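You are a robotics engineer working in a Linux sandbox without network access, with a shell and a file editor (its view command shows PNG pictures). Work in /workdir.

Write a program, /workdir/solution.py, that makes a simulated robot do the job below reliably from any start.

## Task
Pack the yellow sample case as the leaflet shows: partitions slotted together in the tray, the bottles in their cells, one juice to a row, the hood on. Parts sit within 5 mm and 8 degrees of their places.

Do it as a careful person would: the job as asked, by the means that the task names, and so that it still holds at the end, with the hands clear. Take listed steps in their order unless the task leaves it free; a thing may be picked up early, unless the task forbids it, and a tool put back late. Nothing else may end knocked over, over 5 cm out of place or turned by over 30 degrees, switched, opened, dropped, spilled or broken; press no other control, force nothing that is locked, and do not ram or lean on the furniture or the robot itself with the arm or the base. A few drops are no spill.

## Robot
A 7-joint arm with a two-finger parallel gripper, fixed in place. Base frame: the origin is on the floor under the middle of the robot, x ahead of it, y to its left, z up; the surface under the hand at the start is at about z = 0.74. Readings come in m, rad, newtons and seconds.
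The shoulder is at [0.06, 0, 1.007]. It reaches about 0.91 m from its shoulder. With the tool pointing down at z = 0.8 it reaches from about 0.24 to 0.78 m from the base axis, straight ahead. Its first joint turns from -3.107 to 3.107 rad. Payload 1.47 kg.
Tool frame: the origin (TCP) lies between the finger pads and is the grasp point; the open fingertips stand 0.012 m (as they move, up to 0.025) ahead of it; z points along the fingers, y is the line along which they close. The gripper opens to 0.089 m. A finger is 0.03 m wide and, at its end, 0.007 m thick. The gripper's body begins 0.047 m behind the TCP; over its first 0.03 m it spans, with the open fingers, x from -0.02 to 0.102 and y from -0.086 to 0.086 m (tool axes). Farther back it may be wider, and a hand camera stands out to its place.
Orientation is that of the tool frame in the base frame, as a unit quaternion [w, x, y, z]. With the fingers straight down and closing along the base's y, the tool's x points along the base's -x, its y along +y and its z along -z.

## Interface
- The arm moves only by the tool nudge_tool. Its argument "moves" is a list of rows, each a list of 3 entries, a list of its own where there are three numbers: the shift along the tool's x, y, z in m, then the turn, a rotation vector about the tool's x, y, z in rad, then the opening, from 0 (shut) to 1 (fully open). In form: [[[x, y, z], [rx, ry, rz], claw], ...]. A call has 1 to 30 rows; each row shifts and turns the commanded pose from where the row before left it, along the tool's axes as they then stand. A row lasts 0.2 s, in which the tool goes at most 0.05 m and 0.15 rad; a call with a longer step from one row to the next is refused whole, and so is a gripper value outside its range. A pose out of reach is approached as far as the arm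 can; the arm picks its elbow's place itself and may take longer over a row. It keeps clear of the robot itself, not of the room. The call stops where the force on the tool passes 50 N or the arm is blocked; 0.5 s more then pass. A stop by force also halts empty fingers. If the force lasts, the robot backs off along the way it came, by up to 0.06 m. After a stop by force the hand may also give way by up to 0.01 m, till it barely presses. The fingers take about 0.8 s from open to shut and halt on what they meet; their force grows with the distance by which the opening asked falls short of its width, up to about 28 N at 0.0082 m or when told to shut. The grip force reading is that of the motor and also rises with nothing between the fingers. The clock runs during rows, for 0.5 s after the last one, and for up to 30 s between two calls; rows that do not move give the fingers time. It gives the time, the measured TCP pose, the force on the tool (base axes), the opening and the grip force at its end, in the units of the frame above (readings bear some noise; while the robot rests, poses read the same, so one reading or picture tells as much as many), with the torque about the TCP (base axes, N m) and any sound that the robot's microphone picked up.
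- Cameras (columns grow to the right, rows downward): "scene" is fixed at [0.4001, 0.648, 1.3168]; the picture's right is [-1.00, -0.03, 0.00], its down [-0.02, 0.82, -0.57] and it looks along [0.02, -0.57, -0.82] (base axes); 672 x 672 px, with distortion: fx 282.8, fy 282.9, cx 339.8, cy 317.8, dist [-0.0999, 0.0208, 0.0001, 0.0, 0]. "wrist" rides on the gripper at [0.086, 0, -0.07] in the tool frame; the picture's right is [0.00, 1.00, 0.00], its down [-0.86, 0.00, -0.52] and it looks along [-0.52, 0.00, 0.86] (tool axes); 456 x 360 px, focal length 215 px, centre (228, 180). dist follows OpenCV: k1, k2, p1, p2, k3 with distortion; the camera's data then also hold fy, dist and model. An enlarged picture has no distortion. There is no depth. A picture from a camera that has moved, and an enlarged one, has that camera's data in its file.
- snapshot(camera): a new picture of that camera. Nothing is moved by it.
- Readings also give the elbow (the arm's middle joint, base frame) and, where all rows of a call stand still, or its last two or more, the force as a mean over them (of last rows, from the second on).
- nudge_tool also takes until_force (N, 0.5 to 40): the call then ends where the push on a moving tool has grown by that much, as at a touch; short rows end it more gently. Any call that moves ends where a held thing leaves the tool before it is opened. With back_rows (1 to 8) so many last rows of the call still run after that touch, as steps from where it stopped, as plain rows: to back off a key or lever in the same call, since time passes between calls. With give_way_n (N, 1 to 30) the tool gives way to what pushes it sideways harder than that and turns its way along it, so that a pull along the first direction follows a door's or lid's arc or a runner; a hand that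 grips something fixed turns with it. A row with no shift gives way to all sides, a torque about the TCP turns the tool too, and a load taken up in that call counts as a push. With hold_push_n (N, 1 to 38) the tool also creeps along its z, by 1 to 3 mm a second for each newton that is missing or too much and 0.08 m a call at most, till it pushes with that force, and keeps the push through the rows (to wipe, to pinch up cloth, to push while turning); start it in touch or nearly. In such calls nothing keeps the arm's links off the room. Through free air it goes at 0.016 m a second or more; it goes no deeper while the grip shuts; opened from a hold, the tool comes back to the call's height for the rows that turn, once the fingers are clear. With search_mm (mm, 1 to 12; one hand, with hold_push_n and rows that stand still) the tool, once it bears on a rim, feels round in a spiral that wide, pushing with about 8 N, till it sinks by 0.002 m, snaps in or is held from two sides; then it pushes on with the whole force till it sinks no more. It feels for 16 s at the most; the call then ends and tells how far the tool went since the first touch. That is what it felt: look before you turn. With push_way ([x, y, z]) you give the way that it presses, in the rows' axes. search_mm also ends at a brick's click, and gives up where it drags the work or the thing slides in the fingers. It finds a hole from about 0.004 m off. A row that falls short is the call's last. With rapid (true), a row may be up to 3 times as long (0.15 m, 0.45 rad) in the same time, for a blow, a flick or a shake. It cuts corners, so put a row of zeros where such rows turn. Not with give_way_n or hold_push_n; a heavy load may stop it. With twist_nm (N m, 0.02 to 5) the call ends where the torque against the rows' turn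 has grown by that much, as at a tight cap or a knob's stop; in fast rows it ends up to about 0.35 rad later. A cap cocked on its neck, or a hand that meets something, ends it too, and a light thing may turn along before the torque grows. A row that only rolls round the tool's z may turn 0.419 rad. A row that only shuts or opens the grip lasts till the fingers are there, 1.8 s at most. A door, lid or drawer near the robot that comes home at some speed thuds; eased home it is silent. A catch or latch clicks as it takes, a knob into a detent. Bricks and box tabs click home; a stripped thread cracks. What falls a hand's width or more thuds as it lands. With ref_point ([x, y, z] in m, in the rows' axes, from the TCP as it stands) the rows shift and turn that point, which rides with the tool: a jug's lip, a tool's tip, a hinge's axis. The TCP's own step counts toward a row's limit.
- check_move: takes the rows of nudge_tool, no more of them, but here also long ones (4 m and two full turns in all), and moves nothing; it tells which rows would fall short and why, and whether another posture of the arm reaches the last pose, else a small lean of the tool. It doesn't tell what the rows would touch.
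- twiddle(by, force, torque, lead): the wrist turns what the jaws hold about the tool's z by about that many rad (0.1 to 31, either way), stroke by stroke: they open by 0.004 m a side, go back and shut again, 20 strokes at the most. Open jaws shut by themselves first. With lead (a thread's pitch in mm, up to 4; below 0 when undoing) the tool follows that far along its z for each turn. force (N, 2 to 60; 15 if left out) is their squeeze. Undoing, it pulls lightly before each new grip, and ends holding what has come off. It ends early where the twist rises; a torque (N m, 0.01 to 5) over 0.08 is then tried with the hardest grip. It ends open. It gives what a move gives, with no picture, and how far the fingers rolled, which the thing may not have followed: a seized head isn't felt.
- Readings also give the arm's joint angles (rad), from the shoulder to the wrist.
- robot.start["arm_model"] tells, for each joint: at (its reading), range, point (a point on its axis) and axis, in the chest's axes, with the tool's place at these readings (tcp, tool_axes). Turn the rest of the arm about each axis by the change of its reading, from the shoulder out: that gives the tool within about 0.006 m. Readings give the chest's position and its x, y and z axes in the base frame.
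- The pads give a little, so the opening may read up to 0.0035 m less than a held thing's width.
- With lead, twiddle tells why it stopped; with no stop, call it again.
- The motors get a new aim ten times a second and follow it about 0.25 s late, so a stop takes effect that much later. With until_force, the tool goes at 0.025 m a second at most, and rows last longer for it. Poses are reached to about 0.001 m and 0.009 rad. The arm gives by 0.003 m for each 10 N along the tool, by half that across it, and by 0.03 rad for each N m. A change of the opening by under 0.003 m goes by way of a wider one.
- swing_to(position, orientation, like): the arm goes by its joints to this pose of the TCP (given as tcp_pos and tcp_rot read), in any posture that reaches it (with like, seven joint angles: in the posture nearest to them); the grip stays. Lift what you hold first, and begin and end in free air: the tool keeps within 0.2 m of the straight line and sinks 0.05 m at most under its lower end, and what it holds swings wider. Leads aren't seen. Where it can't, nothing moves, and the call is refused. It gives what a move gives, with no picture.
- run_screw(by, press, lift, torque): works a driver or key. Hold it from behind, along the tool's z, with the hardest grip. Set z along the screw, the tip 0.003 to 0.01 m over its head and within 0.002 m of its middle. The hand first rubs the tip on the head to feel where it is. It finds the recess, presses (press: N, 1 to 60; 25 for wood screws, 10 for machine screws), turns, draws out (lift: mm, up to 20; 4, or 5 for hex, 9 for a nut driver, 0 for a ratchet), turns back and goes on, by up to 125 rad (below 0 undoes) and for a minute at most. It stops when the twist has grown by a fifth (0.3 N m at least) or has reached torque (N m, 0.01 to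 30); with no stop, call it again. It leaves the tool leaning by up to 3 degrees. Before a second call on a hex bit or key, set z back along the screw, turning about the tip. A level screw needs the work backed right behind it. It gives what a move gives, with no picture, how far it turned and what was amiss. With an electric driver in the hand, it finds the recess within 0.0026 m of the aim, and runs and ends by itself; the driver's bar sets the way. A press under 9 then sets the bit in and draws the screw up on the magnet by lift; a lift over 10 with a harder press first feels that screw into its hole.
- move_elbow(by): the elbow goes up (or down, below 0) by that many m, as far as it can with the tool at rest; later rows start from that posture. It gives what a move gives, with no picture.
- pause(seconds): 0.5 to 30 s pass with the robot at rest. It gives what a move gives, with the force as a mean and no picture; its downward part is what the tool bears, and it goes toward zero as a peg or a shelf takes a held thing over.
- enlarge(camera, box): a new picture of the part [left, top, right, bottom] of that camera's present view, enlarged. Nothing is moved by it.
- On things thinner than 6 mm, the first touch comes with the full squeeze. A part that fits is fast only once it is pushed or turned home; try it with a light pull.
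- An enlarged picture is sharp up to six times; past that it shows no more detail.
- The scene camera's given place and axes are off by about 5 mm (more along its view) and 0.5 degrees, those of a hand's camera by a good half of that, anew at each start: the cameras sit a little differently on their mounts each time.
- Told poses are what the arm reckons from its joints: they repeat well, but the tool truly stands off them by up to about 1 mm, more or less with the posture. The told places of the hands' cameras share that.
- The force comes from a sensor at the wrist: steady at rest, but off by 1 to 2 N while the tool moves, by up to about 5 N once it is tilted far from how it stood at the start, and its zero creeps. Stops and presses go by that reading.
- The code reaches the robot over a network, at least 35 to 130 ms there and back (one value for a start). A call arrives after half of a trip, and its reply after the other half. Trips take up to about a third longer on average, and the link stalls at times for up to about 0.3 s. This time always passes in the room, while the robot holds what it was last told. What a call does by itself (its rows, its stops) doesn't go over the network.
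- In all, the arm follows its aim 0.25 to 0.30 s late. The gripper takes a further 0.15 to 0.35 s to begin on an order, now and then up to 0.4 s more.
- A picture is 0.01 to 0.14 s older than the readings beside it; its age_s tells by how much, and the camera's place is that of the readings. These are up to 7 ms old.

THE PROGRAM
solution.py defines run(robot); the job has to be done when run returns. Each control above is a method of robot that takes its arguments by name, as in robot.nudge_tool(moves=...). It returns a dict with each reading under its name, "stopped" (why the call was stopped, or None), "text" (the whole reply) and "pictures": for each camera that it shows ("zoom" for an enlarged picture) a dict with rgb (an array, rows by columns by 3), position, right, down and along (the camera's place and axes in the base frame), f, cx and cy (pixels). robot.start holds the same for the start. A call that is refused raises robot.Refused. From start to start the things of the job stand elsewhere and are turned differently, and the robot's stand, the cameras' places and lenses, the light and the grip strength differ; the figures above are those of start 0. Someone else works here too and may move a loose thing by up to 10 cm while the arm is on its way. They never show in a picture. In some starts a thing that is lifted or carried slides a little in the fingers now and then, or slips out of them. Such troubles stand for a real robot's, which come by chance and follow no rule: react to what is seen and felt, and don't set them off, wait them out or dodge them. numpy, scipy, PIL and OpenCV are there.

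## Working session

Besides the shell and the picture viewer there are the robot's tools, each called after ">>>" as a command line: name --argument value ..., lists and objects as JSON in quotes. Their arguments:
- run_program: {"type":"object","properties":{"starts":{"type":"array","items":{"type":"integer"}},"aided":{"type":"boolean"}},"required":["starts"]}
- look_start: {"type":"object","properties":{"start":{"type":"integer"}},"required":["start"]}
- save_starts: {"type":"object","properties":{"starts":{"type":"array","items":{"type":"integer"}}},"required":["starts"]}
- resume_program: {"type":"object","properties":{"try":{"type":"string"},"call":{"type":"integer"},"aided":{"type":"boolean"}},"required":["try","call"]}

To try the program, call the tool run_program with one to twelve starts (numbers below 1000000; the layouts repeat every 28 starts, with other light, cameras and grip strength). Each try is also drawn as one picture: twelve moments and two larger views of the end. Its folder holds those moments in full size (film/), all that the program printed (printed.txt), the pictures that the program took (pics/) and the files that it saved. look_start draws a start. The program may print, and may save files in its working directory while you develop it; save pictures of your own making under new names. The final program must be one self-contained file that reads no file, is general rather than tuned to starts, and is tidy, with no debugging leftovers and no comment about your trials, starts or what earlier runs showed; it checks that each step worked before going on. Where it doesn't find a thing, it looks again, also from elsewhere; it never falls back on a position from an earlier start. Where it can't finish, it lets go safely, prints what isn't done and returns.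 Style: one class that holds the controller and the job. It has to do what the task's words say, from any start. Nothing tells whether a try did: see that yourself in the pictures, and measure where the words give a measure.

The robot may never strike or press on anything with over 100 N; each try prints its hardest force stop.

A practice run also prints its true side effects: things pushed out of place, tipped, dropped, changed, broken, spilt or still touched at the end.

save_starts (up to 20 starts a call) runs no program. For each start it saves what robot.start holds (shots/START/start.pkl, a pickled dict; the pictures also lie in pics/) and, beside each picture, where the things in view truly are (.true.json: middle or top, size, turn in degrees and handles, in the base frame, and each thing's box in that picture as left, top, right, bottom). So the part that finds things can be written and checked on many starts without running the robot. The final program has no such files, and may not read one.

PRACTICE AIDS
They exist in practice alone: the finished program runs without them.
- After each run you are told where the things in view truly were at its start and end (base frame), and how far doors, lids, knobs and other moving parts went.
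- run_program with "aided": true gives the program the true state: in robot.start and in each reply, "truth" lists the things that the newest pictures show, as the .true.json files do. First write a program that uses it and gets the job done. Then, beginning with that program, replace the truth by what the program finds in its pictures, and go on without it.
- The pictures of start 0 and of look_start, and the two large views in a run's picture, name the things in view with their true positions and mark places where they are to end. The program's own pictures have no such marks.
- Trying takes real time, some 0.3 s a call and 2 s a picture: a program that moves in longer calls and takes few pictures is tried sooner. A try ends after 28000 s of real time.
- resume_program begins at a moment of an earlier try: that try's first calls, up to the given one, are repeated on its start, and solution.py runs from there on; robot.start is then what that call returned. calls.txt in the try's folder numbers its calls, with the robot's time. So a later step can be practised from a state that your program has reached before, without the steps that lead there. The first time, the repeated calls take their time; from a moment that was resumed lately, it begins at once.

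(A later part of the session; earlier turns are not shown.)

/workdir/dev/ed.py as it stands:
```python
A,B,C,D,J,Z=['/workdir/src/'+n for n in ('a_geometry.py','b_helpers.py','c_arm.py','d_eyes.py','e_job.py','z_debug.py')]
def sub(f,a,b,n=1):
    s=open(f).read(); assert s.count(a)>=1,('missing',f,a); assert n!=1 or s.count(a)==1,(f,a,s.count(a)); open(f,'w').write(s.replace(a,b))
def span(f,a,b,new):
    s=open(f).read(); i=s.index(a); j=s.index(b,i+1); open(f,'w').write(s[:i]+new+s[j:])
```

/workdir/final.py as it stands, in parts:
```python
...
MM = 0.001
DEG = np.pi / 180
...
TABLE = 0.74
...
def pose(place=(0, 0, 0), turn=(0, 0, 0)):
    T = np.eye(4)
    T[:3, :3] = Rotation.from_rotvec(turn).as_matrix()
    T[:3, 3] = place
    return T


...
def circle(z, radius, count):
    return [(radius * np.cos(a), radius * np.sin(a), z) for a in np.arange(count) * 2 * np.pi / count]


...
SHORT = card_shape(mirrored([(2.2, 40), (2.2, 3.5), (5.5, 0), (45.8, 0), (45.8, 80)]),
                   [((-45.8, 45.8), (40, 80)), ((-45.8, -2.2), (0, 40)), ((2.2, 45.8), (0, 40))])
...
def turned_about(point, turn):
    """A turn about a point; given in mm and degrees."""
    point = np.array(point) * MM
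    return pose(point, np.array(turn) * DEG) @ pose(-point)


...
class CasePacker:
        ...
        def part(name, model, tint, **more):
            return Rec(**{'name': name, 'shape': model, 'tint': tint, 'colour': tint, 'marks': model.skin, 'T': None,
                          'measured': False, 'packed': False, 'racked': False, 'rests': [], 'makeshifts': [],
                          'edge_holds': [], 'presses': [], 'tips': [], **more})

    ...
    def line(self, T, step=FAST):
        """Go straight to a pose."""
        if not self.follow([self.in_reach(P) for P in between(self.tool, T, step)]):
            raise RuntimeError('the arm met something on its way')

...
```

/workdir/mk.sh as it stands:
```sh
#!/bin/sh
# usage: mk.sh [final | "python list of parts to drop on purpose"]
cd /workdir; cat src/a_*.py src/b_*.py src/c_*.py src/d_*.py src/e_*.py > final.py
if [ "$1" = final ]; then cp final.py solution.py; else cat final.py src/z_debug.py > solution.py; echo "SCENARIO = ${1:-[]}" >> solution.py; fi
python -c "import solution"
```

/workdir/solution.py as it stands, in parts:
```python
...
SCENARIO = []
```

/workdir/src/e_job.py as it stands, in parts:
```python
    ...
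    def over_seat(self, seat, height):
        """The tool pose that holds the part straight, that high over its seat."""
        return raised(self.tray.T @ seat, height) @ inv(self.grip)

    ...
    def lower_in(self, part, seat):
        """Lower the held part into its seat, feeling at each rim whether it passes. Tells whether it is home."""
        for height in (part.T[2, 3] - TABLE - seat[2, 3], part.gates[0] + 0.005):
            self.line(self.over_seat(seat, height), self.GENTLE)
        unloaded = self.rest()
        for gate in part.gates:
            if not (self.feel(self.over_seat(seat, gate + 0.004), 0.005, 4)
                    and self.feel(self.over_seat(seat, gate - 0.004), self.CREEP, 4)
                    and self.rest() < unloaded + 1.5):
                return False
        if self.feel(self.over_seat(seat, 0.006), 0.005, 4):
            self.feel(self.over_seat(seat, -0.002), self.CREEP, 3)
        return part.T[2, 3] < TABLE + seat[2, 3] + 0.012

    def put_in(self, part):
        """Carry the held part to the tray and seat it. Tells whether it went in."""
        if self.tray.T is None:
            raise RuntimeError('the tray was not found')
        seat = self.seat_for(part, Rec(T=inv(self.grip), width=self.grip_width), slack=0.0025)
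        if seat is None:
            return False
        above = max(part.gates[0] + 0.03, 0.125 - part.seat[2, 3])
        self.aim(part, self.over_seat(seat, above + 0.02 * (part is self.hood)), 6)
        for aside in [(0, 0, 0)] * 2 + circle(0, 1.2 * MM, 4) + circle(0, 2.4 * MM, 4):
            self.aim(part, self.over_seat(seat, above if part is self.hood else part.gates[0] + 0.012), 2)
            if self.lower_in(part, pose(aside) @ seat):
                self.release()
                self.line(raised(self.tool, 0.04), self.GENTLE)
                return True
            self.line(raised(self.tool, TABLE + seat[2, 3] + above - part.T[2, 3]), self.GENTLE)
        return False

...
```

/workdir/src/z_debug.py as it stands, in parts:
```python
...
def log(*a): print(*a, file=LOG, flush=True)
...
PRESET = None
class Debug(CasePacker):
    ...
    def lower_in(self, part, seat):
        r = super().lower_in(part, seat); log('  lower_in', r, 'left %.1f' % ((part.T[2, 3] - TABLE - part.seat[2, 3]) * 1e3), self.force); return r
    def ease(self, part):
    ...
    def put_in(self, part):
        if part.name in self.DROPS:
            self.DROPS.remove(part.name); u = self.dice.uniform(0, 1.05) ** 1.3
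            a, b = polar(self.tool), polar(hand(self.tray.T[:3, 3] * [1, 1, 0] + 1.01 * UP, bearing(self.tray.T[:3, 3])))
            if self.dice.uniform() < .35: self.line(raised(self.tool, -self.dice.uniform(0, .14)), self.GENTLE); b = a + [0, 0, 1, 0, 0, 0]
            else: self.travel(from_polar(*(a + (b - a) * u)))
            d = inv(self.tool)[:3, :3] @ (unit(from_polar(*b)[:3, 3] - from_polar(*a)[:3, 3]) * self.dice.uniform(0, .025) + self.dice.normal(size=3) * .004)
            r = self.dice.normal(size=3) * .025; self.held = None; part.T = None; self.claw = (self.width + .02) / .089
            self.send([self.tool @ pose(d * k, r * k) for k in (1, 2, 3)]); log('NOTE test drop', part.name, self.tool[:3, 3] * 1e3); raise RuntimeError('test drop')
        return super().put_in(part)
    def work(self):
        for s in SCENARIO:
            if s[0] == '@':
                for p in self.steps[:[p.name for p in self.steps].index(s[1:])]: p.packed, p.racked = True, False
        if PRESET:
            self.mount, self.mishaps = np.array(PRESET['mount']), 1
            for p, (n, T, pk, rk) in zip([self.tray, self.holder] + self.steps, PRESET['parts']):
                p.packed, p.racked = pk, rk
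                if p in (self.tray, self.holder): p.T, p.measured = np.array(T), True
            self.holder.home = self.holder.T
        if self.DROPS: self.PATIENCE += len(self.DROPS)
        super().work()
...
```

View /tmp/s.png

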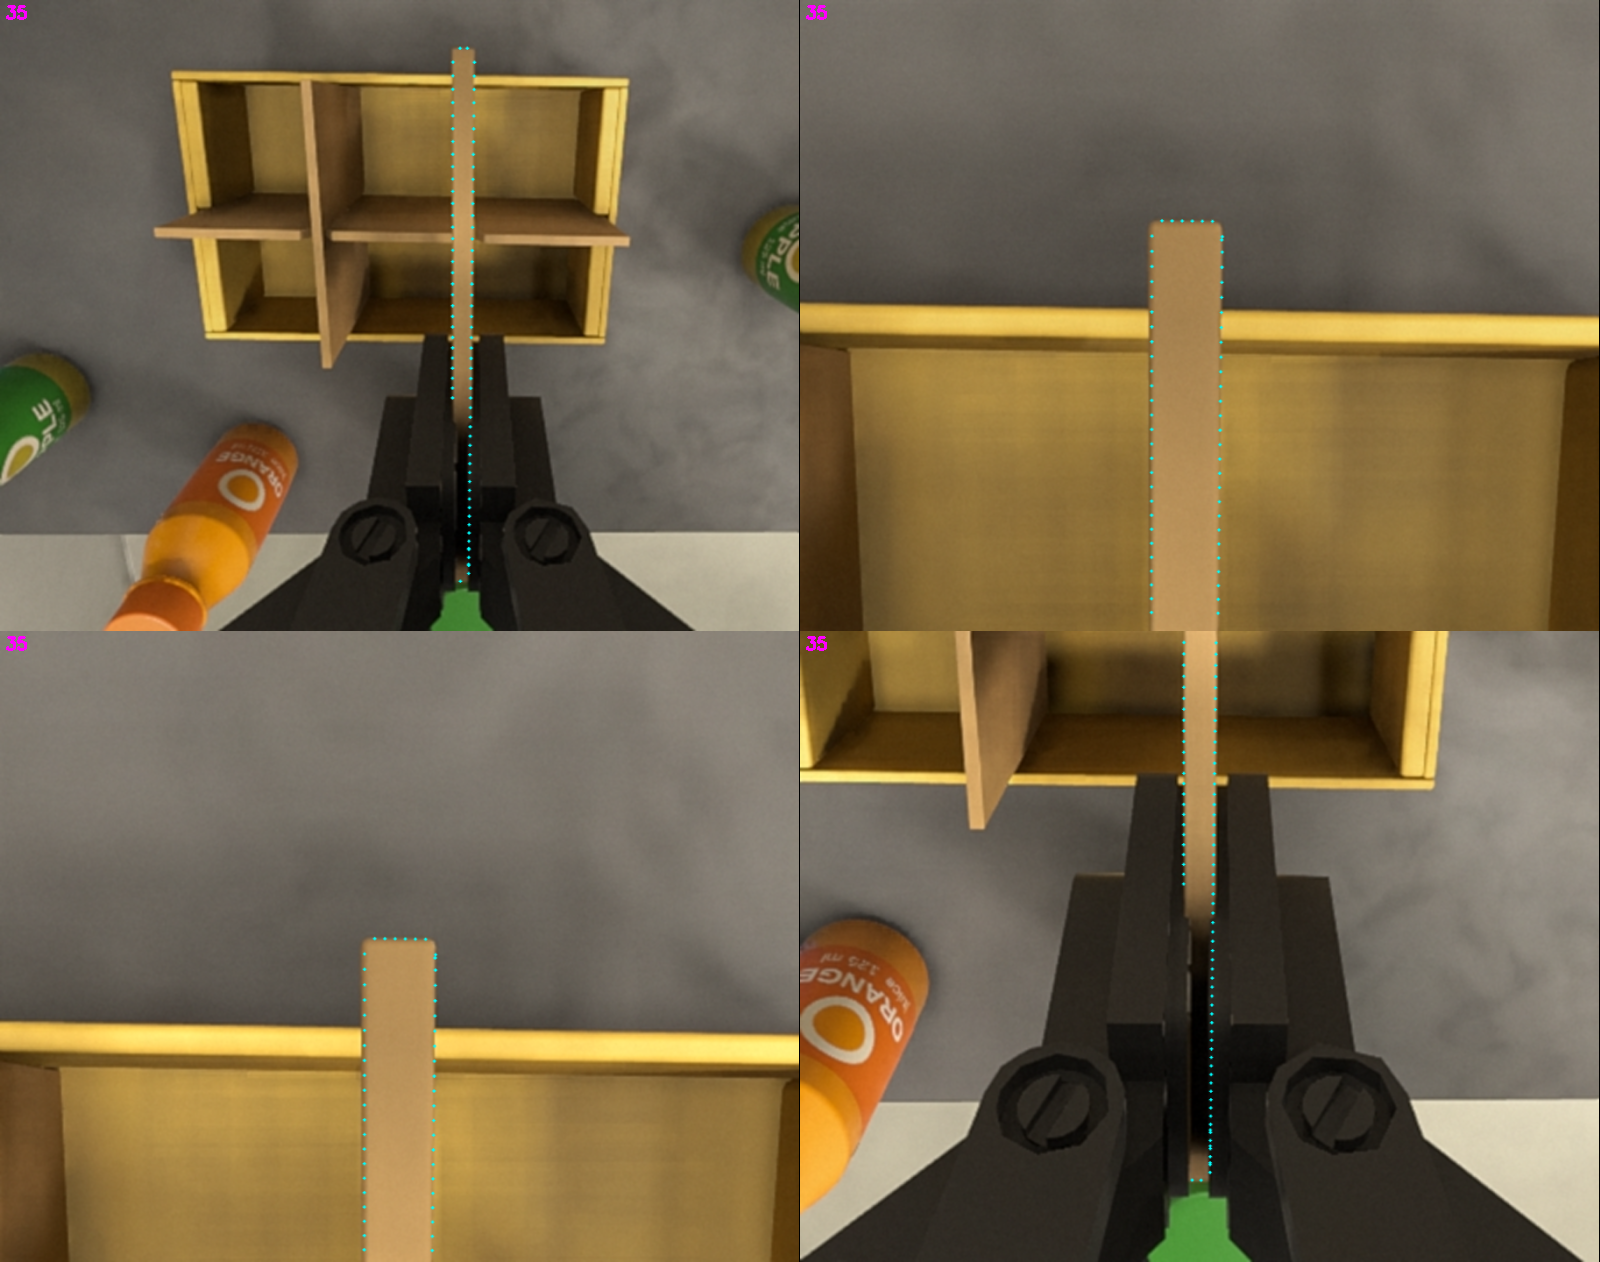

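```bash
cd /workdir && cat > /tmp/e3.py <<'E'
from ed import *
sub(J,'''        for height in (part.T[2, 3] - TABLE - seat[2, 3], part.gates[0] + 0.005):
            self.line(self.over_seat(seat, height), self.GENTLE)
''','''        self.line(self.over_seat(seat, part.T[2, 3] - TABLE - seat[2, 3]), self.GENTLE)
''')
sub(J,'''    def put_in(self, part):
''','''    def tries(self, part, seat):
        """The poses to aim at in turn: the seat itself, then ones that allow for what the camera can't tell."""
        tray_before = self.tray.T
        yield from (seat, seat)
        if part.shape is SHORT:  # seen edge-on, it may be rocked about its far top corner; it then nudges the tray
            nudged = np.copysign(1, (self.tray.T @ seat)[:3, 0] @ (self.tray.T - tray_before)[:3, 3])
            yield from (seat @ turned_about((-46, 0, 80), (0, nudged * angle, 0)) for angle in (2, 4, 6, -2, -4))
        yield from (pose(aside) @ seat for aside in circle(0, 1.2 * MM, 4) + circle(0, 2.4 * MM, 4))

    def put_in(self, part):
''')
sub(J,'''        for aside in [(0, 0, 0)] * 2 + circle(0, 1.2 * MM, 4) + circle(0, 2.4 * MM, 4):
''','''        for guess in self.tries(part, seat):
''')
sub(J,"self.lower_in(part, pose(aside) @ seat)","self.lower_in(part, guess)")
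sub(Z,'''        return super().put_in(part)
''','''        if '~' in SCENARIO and part.shape is SHORT:
            a = self.dice.uniform(2, 5.5) * self.dice.choice([-1, 1]); log('NOTE test rock %.1f' % a); self.grip = self.grip @ turned_about((-46, 0, 80), (0, a, 0)); part.T = self.tool @ self.grip
        return super().put_in(part)
''')
sub(Z,'''        if PRESET:
''','''        if '~' in SCENARIO:
            for c in self.cards[1:]:
                for h in c.holds: h.cost += 0 if 11 < (h.T[0, 2] / DEG) < 13 else 0.3
        if PRESET:
''')
sub(Z,"log('  lower_in', r, 'left","log('  lower_in', r, 'rock %.0f' % (np.arcsin(seat[2, 0]) / -DEG), 'left")
E
PYTHONPATH=dev python /tmp/e3.py && ./mk.sh "['~','!orange bottle 1']" && awk 'length>120{print FILENAME": "FNR": "length}' src/[a-e]_*.py
```

```text
(no output)
```

>>> run_program --starts '[404,402,406,408,411]' --aided true

```text
start 404: the program ran to its end; ended at 267 s after 229 calls; force stops 0; side effects: none; picture: runs/055_start404/film.png
truly, at the start (base frame, m): shelf tray middle [0.348, 0.407, 0.765], turned -46.0 degrees; long partition middle [0.122, 0.652, 0.786], turned -45.0 degrees; short partition middle [0.054, 0.584, 0.786], turned -45.0 degrees; short partition middle [0.088, 0.618, 0.786], turned -45.0 degrees; orange juice bottle middle [0.192, 0.373, 0.796], turned -173.0 degrees; orange juice bottle middle [0.022, 0.531, 0.796], turned -30.0 degrees; orange juice bottle middle [0.187, 0.711, 0.796], turned 84.0 degrees; apple juice bottle middle [0.451, 0.269, 0.796], turned 108.0 degrees; apple juice bottle middle [0.277, 0.302, 0.796], turned -178.0 degrees; apple juice bottle middle [0.149, 0.471, 0.796], turned -70.0 degrees; case hood middle [0.542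, 0.155, 0.805], turned -86.0 degrees
truly, at the end (base frame, m): shelf tray middle [0.349, 0.409, 0.765], turned -46.0 degrees; long partition middle [0.349, 0.409, 0.783], turned -46.0 degrees; short partition middle [0.365, 0.391, 0.783], turned 44.0 degrees; short partition middle [0.332, 0.426, 0.783], turned -136.0 degrees; orange juice bottle middle [0.192, 0.373, 0.796], turned -173.0 degrees; orange juice bottle middle [0.022, 0.531, 0.796], turned -30.0 degrees; orange juice bottle middle [0.187, 0.711, 0.796], turned 84.0 degrees; apple juice bottle middle [0.451, 0.269, 0.796], turned 108.0 degrees; apple juice bottle middle [0.277, 0.302, 0.796], turned -178.0 degrees; apple juice bottle middle [0.149, 0.471, 0.796], turned -70.0 degrees; case hood middle [0.542, 0.155, 0.805], turned -86.0 degrees; leaflet middle [0.585, 0.566, 0.873], turned -33.0 degrees; partition holder middle [0.087, 0.617, 0.752], turned -45.0 degrees
stop

start 402: the program ran to its end; ended at 289 s after 245 calls; force stops 0; side effects: none; picture: runs/055_start402/film.png
truly, at the start (base frame, m): shelf tray middle [0.571, 0.242, 0.765], turned 179.0 degrees; long partition middle [0.541, 0.457, 0.786], turned -112.0 degrees; short partition middle [0.452, 0.492, 0.786], turned -112.0 degrees; short partition middle [0.497, 0.475, 0.786], turned -112.0 degrees; orange juice bottle middle [0.512, 0.341, 0.796], turned -29.0 degrees; orange juice bottle middle [0.354, 0.441, 0.796], turned -56.0 degrees; orange juice bottle middle [0.418, 0.276, 0.796], turned 124.0 degrees; apple juice bottle middle [0.628, 0.048, 0.796], turned 157.0 degrees; apple juice bottle middle [0.403, 0.088, 0.796], turned 140.0 degrees; apple juice bottle middle [0.408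, 0.167, 0.796], turned -17.0 degrees; case hood middle [0.478, -0.222, 0.805], turned -105.0 degrees
truly, at the end (base frame, m): shelf tray middle [0.571, 0.242, 0.765], turned 180.0 degrees; long partition middle [0.57, 0.242, 0.783], turned 180.0 degrees; short partition middle [0.594, 0.242, 0.783], turned -90.0 degrees; short partition middle [0.547, 0.242, 0.783], turned -90.0 degrees; orange juice bottle middle [0.512, 0.341, 0.796], turned -29.0 degrees; orange juice bottle middle [0.354, 0.441, 0.796], turned -56.0 degrees; orange juice bottle middle [0.418, 0.276, 0.796], turned 124.0 degrees; apple juice bottle middle [0.628, 0.048, 0.796], turned 157.0 degrees; apple juice bottle middle [0.403, 0.088, 0.796], turned 140.0 degrees; apple juice bottle middle [0.408, 0.167, 0.796], turned -17.0 degrees; case hood middle [0.478, -0.222, 0.805], turned -105.0 degrees; leaflet middle [0.822, 0.198, 0.873], turned -86.0 degrees; partition holder middle [0.495, 0.475, 0.752], turned -112.0 degrees
stop

start 406: the program ran to its end; ended at 221 s after 180 calls; force stops 0; side effects: none; picture: runs/055_start406/film.png
truly, at the start (base frame, m): shelf tray middle [0.467, 0.131, 0.765], turned 9.0 degrees; long partition middle [0.471, 0.406, 0.786], turned -109.0 degrees; short partition middle [0.38, 0.438, 0.786], turned -109.0 degrees; short partition middle [0.425, 0.422, 0.786], turned -109.0 degrees; orange juice bottle middle [0.618, 0.035, 0.796], turned -170.0 degrees; orange juice bottle middle [0.501, 0.291, 0.796], turned -77.0 degrees; orange juice bottle middle [0.348, 0.236, 0.796], turned -79.0 degrees; apple juice bottle middle [0.368, -0.118, 0.796], turned -116.0 degrees; apple juice bottle middle [0.361, 0.029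, 0.796], turned -82.0 degrees; apple juice bottle middle [0.629, 0.308, 0.796], turned 44.0 degrees; case hood middle [0.519, -0.096, 0.805], turned -98.0 degrees
truly, at the end (base frame, m): shelf tray middle [0.468, 0.13, 0.765], turned 9.0 degrees; long partition middle [0.468, 0.13, 0.783], turned -171.0 degrees; short partition middle [0.445, 0.126, 0.783], turned -82.0 degrees; short partition middle [0.491, 0.134, 0.783], turned -81.0 degrees; orange juice bottle middle [0.618, 0.035, 0.796], turned -170.0 degrees; orange juice bottle middle [0.501, 0.291, 0.796], turned -77.0 degrees; orange juice bottle middle [0.348, 0.236, 0.796], turned -79.0 degrees; apple juice bottle middle [0.368, -0.118, 0.796], turned -116.0 degrees; apple juice bottle middle [0.361, 0.029, 0.796], turned -82.0 degrees; apple juice bottle middle [0.629, 0.308, 0.796], turned 44.0 degrees; case hood middle [0.519, -0.096, 0.805], turned -98.0 degrees; leaflet middle [0.794, 0.166, 0.873], turned -94.0 degrees; partition holder middle [0.424, 0.422, 0.752], turned -109.0 degrees
stop

start 408: the program ran to its end; ended at 276 s after 230 calls; force stops 0; side effects: none; picture: runs/055_start408/film.png
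truly, at the start (base frame, m): shelf tray middle [0.342, 0.495, 0.765], turned -91.0 degrees; long partition middle [0.111, 0.723, 0.786], turned -27.0 degrees; short partition middle [0.068, 0.637, 0.786], turned -27.0 degrees; short partition middle [0.089, 0.68, 0.786], turned -27.0 degrees; orange juice bottle middle [0.308, 0.738, 0.796], turned -114.0 degrees; orange juice bottle middle [0.153, 0.538, 0.796], turned -126.0 degrees; orange juice bottle middle [0.423, 0.61, 0.796], turned 104.0 degrees; apple juice bottle middle [0.42, 0.297, 0.796], turned 171.0 degrees; apple juice bottle middle [0.483, 0.368, 0.796], turned 56.0 degrees; apple juice bottle middle [0.522, 0.531, 0.796], turned 0.0 degrees; case hood middle [0.641, 0.317, 0.805], turned -29.0 degrees; partition holder middle [0.089, 0.679, 0.752], turned -27.0 degrees
truly, at the end (base frame, m): shelf tray middle [0.343, 0.495, 0.765], turned -91.0 degrees; long partition middle [0.343, 0.495, 0.783], turned -91.0 degrees; short partition middle [0.344, 0.52, 0.783], turned 179.0 degrees; short partition middle [0.343, 0.472, 0.783], turned 179.0 degrees; orange juice bottle middle [0.308, 0.738, 0.796], turned -114.0 degrees; orange juice bottle middle [0.153, 0.538, 0.796], turned -126.0 degrees; orange juice bottle middle [0.423, 0.61, 0.796], turned 104.0 degrees; apple juice bottle middle [0.42, 0.297, 0.796], turned 171.0 degrees; apple juice bottle middle [0.483, 0.368, 0.796], turned 56.0 degrees; apple juice bottle middle [0.522, 0.531, 0.796], turned 0.0 degrees; case hood middle [0.641, 0.317, 0.805], turned -29.0 degrees; partition holder middle [0.089, 0.679, 0.752], turned -26.0 degrees; leaflet middle [0.53, 0.763, 0.873], turned -51.0 degrees
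stop

start 411: the program ran to its end; ended at 213 s after 166 calls; force stops 0; side effects: none; picture: runs/055_start411/film.png
truly, at the start (base frame, m): shelf tray middle [0.421, 0.438, 0.765], turned -54.0 degrees; long partition middle [0.164, 0.671, 0.786], turned -37.0 degrees; short partition middle [0.105, 0.595, 0.786], turned -37.0 degrees; short partition middle [0.135, 0.633, 0.786], turned -37.0 degrees; orange juice bottle middle [0.199, 0.551, 0.796], turned 21.0 degrees; orange juice bottle middle [0.518, 0.289, 0.796], turned 163.0 degrees; orange juice bottle middle [0.273, 0.668, 0.796], turned -125.0 degrees; apple juice bottle middle [0.276, 0.425, 0.796], turned -102.0 degrees; apple juice bottle middle [0.347, 0.288, 0.796], turned 133.0 degrees; apple juice bottle middle [0.507, 0.499, 0.796], turned 33.0 degrees; case hood middle [0.625, 0.171, 0.805], turned 175.0 degrees
truly, at the end (base frame, m): shelf tray middle [0.42, 0.438, 0.765], turned -54.0 degrees; long partition middle [0.421, 0.437, 0.783], turned -54.0 degrees; short partition middle [0.407, 0.457, 0.783], turned -143.0 degrees; short partition middle [0.435, 0.419, 0.783], turned -144.0 degrees; orange juice bottle middle [0.199, 0.551, 0.796], turned 21.0 degrees; orange juice bottle middle [0.518, 0.289, 0.796], turned 163.0 degrees; orange juice bottle middle [0.273, 0.668, 0.796], turned -125.0 degrees; apple juice bottle middle [0.276, 0.425, 0.796], turned -102.0 degrees; apple juice bottle middle [0.347, 0.288, 0.796], turned 133.0 degrees; apple juice bottle middle [0.507, 0.499, 0.796], turned 33.0 degrees; case hood middle [0.625, 0.171, 0.805], turned 175.0 degrees; leaflet middle [0.673, 0.553, 0.873], turned -45.0 degrees; partition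 holder middle [0.133, 0.631, 0.752], turned -38.0 degrees
stop
```

```bash
cd /workdir && for d in runs/055_*; do echo == $d; awk '/PACK short partition 1/{f=1} f' $d/log.txt | grep "HELD\|lower_in\|NOTE\|TROUBLE\|grasp" | sed 's/short partition/sp/; s/HELD \[[^]]*\]//; s/ roll.*//' | awk '/lower_in/{printf "%s/%s/%s ", substr($2,1,1),$4,$6; next} /ERR/{if(n++<2){sub(/.*ERR/,"ERR"); printf "%s; ",$0}; next} /grasp/{n=0; printf "\n"} {printf "%s; ", $0}' | cut -c1-330; echo; done
```

```text
== runs/055_start402

   grasp sp 1 slant 12; NOTE test rock -2.1; ERR [ 1.8 -0.1 -2.5] yaw -0.1 tilt 1.1/2; ERR [ 1.5 -0.2 -2.4] yaw -0.4 tilt 0.1/3; F/-0/42.2 F/-0/42.1 F/2/40.6 F/4/39.4 F/6/38.6 T/-2/-0.3 
   grasp sp 2 slant 12; NOTE test rock 3.6; ERR [-0.6  0.  -0.1] yaw 0.5 tilt 2.9/3; ERR [-0.   0.1 -0.2] yaw 0.3 tilt 0.2/1; T/-0/-0.4 

== runs/055_start404

   grasp sp 1 slant 12; NOTE test rock -3.8; ERR [-0.5  0.6 -0.9] yaw -0.6 tilt 5.0/4; ERR [-0.9  0.6 -1.6] yaw -1.1 tilt 1.2/1; F/-0/42.4 F/-0/41.9 T/2/-1.1 
   grasp sp 2 slant 12; NOTE test rock -3.3; ERR [2.7 0.2 0.1] yaw -0.5 tilt 0.8/3; ERR [2.4 0.9 0.3] yaw -0.5 tilt 0.1/4; F/-0/43.4 F/-0/43.3 T/-2/-0.3 

== runs/055_start406

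   grasp sp 1 slant 12; NOTE test rock -2.9; ERR [-0.5  0.1  0.4] yaw 0.8 tilt 1.2/2; ERR [0.1 0.4 1.3] yaw 0.3 tilt 0.5/1; F/-0/46.7 T/-0/1.3 
   grasp sp 2 slant 12; NOTE test rock 4.6; ERR [0.3 0.3 0.3] yaw 0.3 tilt 5.7/5; ERR [-0.4  0.5  0.7] yaw 0.7 tilt 0.1/1; T/-0/1.5 

== runs/055_start408

   grasp sp 1 slant 12; NOTE test rock 5.3; ERR [-2. -0. -3.] yaw -0.2 tilt 1.4/5; ERR [-1.4 -0.4 -1.8] yaw 0.4 tilt 1.4/4; F/-0/41.7 F/-0/41.4 T/2/-1.7 
   grasp sp 2 slant 12; NOTE test rock -4.5; ERR [2.4 0.5 2. ] yaw -0.1 tilt 2.0/5; ERR [-1.  -0.3 -1.9] yaw -0.3 tilt 4.5/3; F/-0/43.8 F/-0/42.7 T/2/-1.5 

== runs/055_start411

   grasp sp 1 slant 12; NOTE test rock -4.2; ERR [-1.2  0.8 -0.2] yaw -0.0 tilt 3.7/4; ERR [-0.6  0.3  0.2] yaw -0.1 tilt 0.3/0; T/-0/-0.2 
   grasp sp 2 slant 12; NOTE test rock -3.3; ERR [-0.6  0.1  0.7] yaw 0.0 tilt 3.0/4; ERR [-0.4 -0.3  0.7] yaw -0.1 tilt 0.3/1; T/-0/0.2 
```

```bash
cd /workdir && cat > /tmp/e4.py <<'E'
from ed import *
sub(J,'''            yield from (seat @ turned_about((-46, 0, 80), (0, nudged * angle, 0)) for angle in (2, 4, 6, -2, -4))
''','''            yield from (seat @ turned_about((-46, 0, 80), (0, nudged * angle, 0)) for angle in (2, -2, 4, -4, 6))
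''')
E
PYTHONPATH=dev python /tmp/e4.py && ./mk.sh && awk 'length>120{print FILENAME": "FNR": "length}' src/[a-e]_*.py
```

```text
(no output)
```

>>> run_program --starts '[413,414,415,416,417,418,419,420,421,422,423,424]'

```text
start 413: the program ran to its end; ended at 568 s after 418 calls; force stops 0; side effects: none; picture: runs/056_start413/film.png
truly, at the start (base frame, m): shelf tray middle [0.533, 0.139, 0.765], turned -180.0 degrees; long partition middle [0.605, 0.425, 0.786], turned -118.0 degrees; short partition middle [0.521, 0.47, 0.786], turned -118.0 degrees; short partition middle [0.563, 0.448, 0.786], turned -118.0 degrees; orange juice bottle middle [0.455, 0.602, 0.796], turned -75.0 degrees; orange juice bottle middle [0.518, 0.329, 0.796], turned -24.0 degrees; orange juice bottle middle [0.539, 0.562, 0.796], turned 69.0 degrees; apple juice bottle middle [0.677, 0.071, 0.796], turned -36.0 degrees; apple juice bottle middle [0.661, 0.256, 0.796], turned 31.0 degrees; apple juice bottle middle [0.442, 0.036, 0.796], turned -50.0 degrees; case hood middle [0.591, -0.114, 0.805], turned -64.0 degrees
truly, at the end (base frame, m): shelf tray middle [0.533, 0.138, 0.765], turned -179.0 degrees; case hood middle [0.532, 0.138, 0.824], turned 1.0 degrees; leaflet middle [0.888, 0.172, 0.873], turned -79.0 degrees; partition holder middle [0.561, 0.449, 0.752], turned -118.0 degrees
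The case is packed.

start 414: the program ran to its end; ended at 528 s after 416 calls; force stops 0; side effects: none; picture: runs/056_start414/film.png
truly, at the start (base frame, m): shelf tray middle [0.207, 0.586, 0.765], turned 53.0 degrees; long partition middle [0.093, 0.732, 0.786], turned -58.0 degrees; short partition middle [0.011, 0.68, 0.786], turned -58.0 degrees; short partition middle [0.052, 0.706, 0.786], turned -58.0 degrees; orange juice bottle middle [0.382, 0.613, 0.796], turned -128.0 degrees; orange juice bottle middle [0.178, 0.748, 0.796], turned -68.0 degrees; orange juice bottle middle [0.447, 0.482, 0.796], turned 133.0 degrees; apple juice bottle middle [0.277, 0.406, 0.796], turned -166.0 degrees; apple juice bottle middle [0.363, 0.458, 0.796], turned -61.0 degrees; apple juice bottle middle [0.401, 0.535, 0.796], turned 171.0 degrees; case hood middle [0.563, 0.342, 0.805], turned -81.0 degrees; leaflet middle [0.467, 0.748, 0.873], turned -48.0 degrees
truly, at the end (base frame, m): case hood middle [0.207, 0.586, 0.824], turned -126.0 degrees; partition holder middle [0.051, 0.705, 0.752], turned -58.0 degrees; leaflet middle [0.467, 0.748, 0.873], turned -48.0 degrees
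The case is packed.

start 415: the program ran to its end; ended at 553 s after 418 calls; force stops 0; side effects: none; picture: runs/056_start415/film.png
truly, at the start (base frame, m): shelf tray middle [0.568, 0.236, 0.765], turned 51.0 degrees; long partition middle [0.504, 0.541, 0.786], turned -53.0 degrees; short partition middle [0.428, 0.483, 0.786], turned -53.0 degrees; short partition middle [0.466, 0.512, 0.786], turned -53.0 degrees; orange juice bottle middle [0.473, 0.097, 0.796], turned -157.0 degrees; orange juice bottle middle [0.549, 0.39, 0.796], turned 130.0 degrees; orange juice bottle middle [0.651, 0.508, 0.796], turned 117.0 degrees; apple juice bottle middle [0.389, 0.08, 0.796], turned -110.0 degrees; apple juice bottle middle [0.631, 0.369, 0.796], turned 168.0 degrees; apple juice bottle middle [0.414, 0.264, 0.796], turned -96.0 degrees; case hood middle [0.55, -0.046, 0.805], turned 178.0 degrees; partition holder middle [0.465, 0.512, 0.752], turned -53.0 degrees
truly, at the end (base frame, m): shelf tray middle [0.568, 0.235, 0.765], turned 51.0 degrees; case hood middle [0.568, 0.235, 0.824], turned -129.0 degrees; leaflet middle [0.829, 0.295, 0.873], turned -97.0 degrees; partition holder middle [0.465, 0.512, 0.752], turned -52.0 degrees
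The case is packed.

start 416: the program ran to its end; ended at 515 s after 418 calls; force stops 0; side effects: none; picture: runs/056_start416/film.png
truly, at the start (base frame, m): shelf tray middle [0.327, 0.339, 0.765], turned 46.0 degrees; long partition middle [0.201, 0.466, 0.786], turned -45.0 degrees; short partition middle [0.133, 0.399, 0.786], turned -45.0 degrees; short partition middle [0.167, 0.432, 0.786], turned -45.0 degrees; orange juice bottle middle [0.394, 0.448, 0.796], turned 105.0 degrees; orange juice bottle middle [0.466, 0.312, 0.796], turned 98.0 degrees; orange juice bottle middle [0.324, 0.616, 0.796], turned -119.0 degrees; apple juice bottle middle [0.344, 0.187, 0.796], turned 109.0 degrees; apple juice bottle middle [0.438, 0.106, 0.796], turned 11.0 degrees; apple juice bottle middle [0.416, 0.249, 0.796], turned 38.0 degrees; case hood middle [0.689, 0.089, 0.805], turned -88.0 degrees; partition holder middle [0.166, 0.431, 0.752], turned -45.0 degrees; leaflet middle [0.61, 0.502, 0.873], turned -50.0 degrees
truly, at the end (base frame, m): shelf tray middle [0.328, 0.339, 0.765], turned 46.0 degrees; case hood middle [0.329, 0.338, 0.824], turned -134.0 degrees; partition holder middle [0.165, 0.431, 0.752], turned -45.0 degrees; leaflet middle [0.61, 0.502, 0.873], turned -50.0 degrees
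The case is packed.

start 417: the program ran to its end; ended at 602 s after 470 calls; force stops 0; side effects: none; picture: runs/056_start417/film.png
truly, at the start (base frame, m): shelf tray middle [0.485, 0.177, 0.765], turned 146.0 degrees; long partition middle [0.626, 0.535, 0.786], turned -81.0 degrees; short partition middle [0.531, 0.52, 0.786], turned -81.0 degrees; short partition middle [0.579, 0.528, 0.786], turned -81.0 degrees; orange juice bottle middle [0.456, 0.541, 0.796], turned 177.0 degrees; orange juice bottle middle [0.619, 0.351, 0.796], turned -92.0 degrees; orange juice bottle middle [0.451, 0.349, 0.796], turned 120.0 degrees; apple juice bottle middle [0.659, 0.1, 0.796], turned 163.0 degrees; apple juice bottle middle [0.517, 0.035, 0.796], turned -103.0 degrees; apple juice bottle middle [0.39, 0.002, 0.796], turned -42.0 degrees; case hood middle [0.546, -0.1, 0.805], turned -99.0 degrees
truly, at the end (base frame, m): case hood middle [0.486, 0.178, 0.824], turned -34.0 degrees; leaflet middle [0.842, 0.243, 0.873], turned -88.0 degrees; partition holder middle [0.576, 0.528, 0.752], turned -81.0 degrees
truly, parts that move: pump button slides from 0 (shut) to 4 (open) mm: -0 at the start, -0 to -0 on the way, -0 at the end
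The case is packed.

start 418: the program ran to its end; ended at 528 s after 418 calls; force stops 0; side effects: none; picture: runs/056_start418/film.png
truly, at the start (base frame, m): shelf tray middle [0.387, 0.506, 0.765], turned 113.0 degrees; long partition middle [0.155, 0.72, 0.786], turned -50.0 degrees; short partition middle [0.081, 0.658, 0.786], turned -50.0 degrees; short partition middle [0.118, 0.689, 0.786], turned -50.0 degrees; orange juice bottle middle [0.431, 0.351, 0.796], turned -15.0 degrees; orange juice bottle middle [0.167, 0.437, 0.796], turned 44.0 degrees; orange juice bottle middle [0.268, 0.615, 0.796], turned 93.0 degrees; apple juice bottle middle [0.381, 0.273, 0.796], turned -146.0 degrees; apple juice bottle middle [0.229, 0.377, 0.796], turned -125.0 degrees; apple juice bottle middle [0.274, 0.442, 0.796], turned 48.0 degrees; case hood middle [0.519, 0.086, 0.805], turned -30.0 degrees
truly, at the end (base frame, m): case hood middle [0.388, 0.507, 0.824], turned 113.0 degrees; leaflet middle [0.545, 0.663, 0.873], turned -36.0 degrees; partition holder middle [0.117, 0.688, 0.752], turned -50.0 degrees
The case is packed.

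start 419: the program ran to its end; ended at 573 s after 418 calls; force stops 0; side effects: none; picture: runs/056_start419/film.png
truly, at the start (base frame, m): shelf tray middle [0.318, 0.623, 0.765], turned -67.0 degrees; long partition middle [0.097, 0.711, 0.786], turned -51.0 degrees; short partition middle [0.022, 0.651, 0.786], turned -51.0 degrees; short partition middle [0.06, 0.681, 0.786], turned -51.0 degrees; orange juice bottle middle [0.1, 0.527, 0.796], turned -132.0 degrees; orange juice bottle middle [0.168, 0.498, 0.796], turned -142.0 degrees; orange juice bottle middle [0.222, 0.46, 0.796], turned 56.0 degrees; apple juice bottle middle [0.381, 0.461, 0.796], turned -128.0 degrees; apple juice bottle middle [0.356, 0.251, 0.796], turned -64.0 degrees; apple juice bottle middle [0.465, 0.187, 0.796], turned 38.0 degrees; case hood middle [0.521, 0.404, 0.805], turned -149.0 degrees; partition holder middle [0.058, 0.68, 0.752], turned -51.0 degrees
truly, at the end (base frame, m): shelf tray middle [0.316, 0.623, 0.765], turned -67.0 degrees; case hood middle [0.316, 0.624, 0.824], turned -67.0 degrees; leaflet middle [0.425, 0.825, 0.873], turned -43.0 degrees; partition holder middle [0.058, 0.68, 0.752], turned -52.0 degrees
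The case is packed.

start 420: the program ran to its end; ended at 570 s after 421 calls; force stops 0; side effects: none; picture: runs/056_start420/film.png
truly, at the start (base frame, m): shelf tray middle [0.403, 0.342, 0.765], turned 60.0 degrees; long partition middle [0.467, 0.562, 0.786], turned -73.0 degrees; short partition middle [0.375, 0.533, 0.786], turned -73.0 degrees; short partition middle [0.421, 0.548, 0.786], turned -73.0 degrees; orange juice bottle middle [0.642, 0.581, 0.796], turned 164.0 degrees; orange juice bottle middle [0.582, 0.263, 0.796], turned 8.0 degrees; orange juice bottle middle [0.542, 0.524, 0.796], turned -170.0 degrees; apple juice bottle middle [0.399, 0.082, 0.796], turned -124.0 degrees; apple juice bottle middle [0.59, 0.13, 0.796], turned -64.0 degrees; apple juice bottle middle [0.511, 0.11, 0.796], turned 177.0 degrees; case hood middle [0.498, -0.127, 0.805], turned 78.0 degrees; partition holder middle [0.419, 0.547, 0.752], turned -73.0 degrees
truly, at the end (base frame, m): case hood middle [0.404, 0.343, 0.824], turned -119.0 degrees; partition holder middle [0.417, 0.546, 0.752], turned -73.0 degrees; leaflet middle [0.765, 0.142, 0.873], turned -91.0 degrees
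The case is packed.

start 421: the program ran to its end; ended at 692 s after 499 calls; force stops 0; side effects: none; picture: runs/056_start421/film.png
truly, at the start (base frame, m): shelf tray middle [0.353, 0.504, 0.765], turned -52.0 degrees; long partition middle [0.173, 0.758, 0.786], turned -43.0 degrees; short partition middle [0.108, 0.687, 0.786], turned -43.0 degrees; short partition middle [0.14, 0.722, 0.786], turned -43.0 degrees; orange juice bottle middle [0.475, 0.371, 0.796], turned 122.0 degrees; orange juice bottle middle [0.201, 0.486, 0.796], turned 94.0 degrees; orange juice bottle middle [0.106, 0.553, 0.796], turned -49.0 degrees; apple juice bottle middle [0.325, 0.377, 0.796], turned 63.0 degrees; apple juice bottle middle [0.181, 0.569, 0.796], turned 26.0 degrees; apple juice bottle middle [0.309, 0.671, 0.796], turned -132.0 degrees; case hood middle [0.598, 0.271, 0.805], turned -4.0 degrees
truly, at the end (base frame, m): case hood middle [0.351, 0.502, 0.824], turned 128.0 degrees; leaflet middle [0.525, 0.7, 0.873], turned -45.0 degrees; partition holder middle [0.139, 0.722, 0.752], turned -42.0 degrees
the fingers missed the hood; looking again
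The case is packed.

start 422: the program ran to its end; ended at 584 s after 444 calls; force stops 0; side effects: none; picture: runs/056_start422/film.png
truly, at the start (base frame, m): shelf tray middle [0.291, 0.499, 0.765], turned -42.0 degrees; long partition middle [0.129, 0.791, 0.786], turned -34.0 degrees; short partition middle [0.076, 0.711, 0.786], turned -34.0 degrees; short partition middle [0.102, 0.751, 0.786], turned -34.0 degrees; orange juice bottle middle [0.227, 0.621, 0.796], turned 168.0 degrees; orange juice bottle middle [0.247, 0.372, 0.796], turned 20.0 degrees; orange juice bottle middle [0.104, 0.603, 0.796], turned -86.0 degrees; apple juice bottle middle [0.375, 0.178, 0.796], turned 14.0 degrees; apple juice bottle middle [0.432, 0.454, 0.796], turned -95.0 degrees; apple juice bottle middle [0.373, 0.289, 0.796], turned 126.0 degrees; case hood middle [0.583, 0.286, 0.805], turned 121.0 degrees; partition holder middle [0.102, 0.75, 0.752], turned -34.0 degrees
truly, at the end (base frame, m): case hood middle [0.289, 0.498, 0.824], turned -41.0 degrees; leaflet middle [0.522, 0.685, 0.873], turned -51.0 degrees; partition holder middle [0.101, 0.75, 0.752], turned -34.0 degrees
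The case is packed.

start 423: the program ran to its end; ended at 505 s after 418 calls; force stops 0; side effects: none; picture: runs/056_start423/film.png
truly, at the start (base frame, m): shelf tray middle [0.458, 0.208, 0.765], turned -179.0 degrees; long partition middle [0.47, 0.419, 0.786], turned -81.0 degrees; short partition middle [0.375, 0.404, 0.786], turned -81.0 degrees; short partition middle [0.423, 0.412, 0.786], turned -81.0 degrees; orange juice bottle middle [0.599, 0.371, 0.796], turned 64.0 degrees; orange juice bottle middle [0.614, 0.173, 0.796], turned -7.0 degrees; orange juice bottle middle [0.492, 0.302, 0.796], turned 94.0 degrees; apple juice bottle middle [0.58, 0.078, 0.796], turned -84.0 degrees; apple juice bottle middle [0.336, 0.093, 0.796], turned -54.0 degrees; apple juice bottle middle [0.486, 0.058, 0.796], turned -79.0 degrees; case hood middle [0.431, -0.138, 0.805], turned 42.0 degrees; partition holder middle [0.421, 0.411, 0.752], turned -81.0 degrees
truly, at the end (base frame, m): shelf tray middle [0.458, 0.207, 0.765], turned -179.0 degrees; case hood middle [0.458, 0.206, 0.824], turned 1.0 degrees; partition holder middle [0.421, 0.411, 0.752], turned -82.0 degrees; leaflet middle [0.8, 0.13, 0.873], turned -105.0 degrees
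The case is packed.

start 424: the program ran to its end; ended at 617 s after 451 calls; force stops 0; side effects: none; picture: runs/056_start424/film.png
truly, at the start (base frame, m): shelf tray middle [0.35, 0.48, 0.765], turned 46.0 degrees; long partition middle [0.043, 0.733, 0.786], turned -28.0 degrees; short partition middle [-0.002, 0.649, 0.786], turned -28.0 degrees; short partition middle [0.02, 0.691, 0.786], turned -28.0 degrees; orange juice bottle middle [0.169, 0.52, 0.796], turned 163.0 degrees; orange juice bottle middle [0.204, 0.589, 0.796], turned 37.0 degrees; orange juice bottle middle [0.201, 0.43, 0.796], turned 111.0 degrees; apple juice bottle middle [0.329, 0.259, 0.796], turned 67.0 degrees; apple juice bottle middle [0.267, 0.319, 0.796], turned -61.0 degrees; apple juice bottle middle [0.461, 0.306, 0.796], turned -68.0 degrees; case hood middle [0.466, 0.154, 0.805], turned -46.0 degrees; partition holder middle [0.02, 0.69, 0.752], turned -28.0 degrees
truly, at the end (base frame, m): case hood middle [0.35, 0.48, 0.824], turned 46.0 degrees; leaflet middle [0.476, 0.705, 0.873], turned -46.0 degrees
the orange bottle 3 slipped out of the fingers; looking again
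The case is packed.
```

```bash
cd /workdir && grep -c "lower_in False" runs/056_*/log.txt | grep -v ":0"; awk '/PACK hood/{f=1} f' runs/056_start421/log.txt | grep -v " tray \|partition\|bottle" | cut -c1-150 | head -12
```

```text
PACK hood t533
  f105 t555 hood  [73] 0.76 d [-0.6  1.6  0. ] [0.  0.  0.1] 
   grasp hood slant 0 roll -0.53 stretch 0.535 w 24.9 F 0.0 z 869.8 [-0.3  0.4  0.2] q [ 0.2  0.5 -0.3  1.6  0.2  1.   0.4]
TROUBLE t564 the fingers missed the hood ['fetch', 'take', 'grasp', 'grasp']
SURVEY e2 [74, 75, 76, 77, 78, 79] y92 y86 y43 b80 table 398 45.1
PACK hood t592
  f116 t634 hood  [82, 83, 84] 0.85 d [ 0.5 -0.8 -2.4] [  0.1  -0.  179.6] 
NOTE stray e3 hood [677, 299, 803] t0 h177  f116
   grasp hood slant 0 roll -0.51 stretch 0.619 w 6.1 F 25.4 z 868.1 [-0.3  0.   0. ] q [-0.   0.9  0.1  1.  -0.1  1.2  0.5]
  f117 t667 hood HELD [85, 86] 0.94 d [-0.4 -0.4  0.1] [ 0.1 -0.1  0.4] 
  f119 t669 hood HELD [87, 88] 0.92 d [-0.  -0.   0.1] [-0.  0. -0.] 
  lower_in True rock -0 left -1.1 [ 0.1  0.4 -0.4]
```

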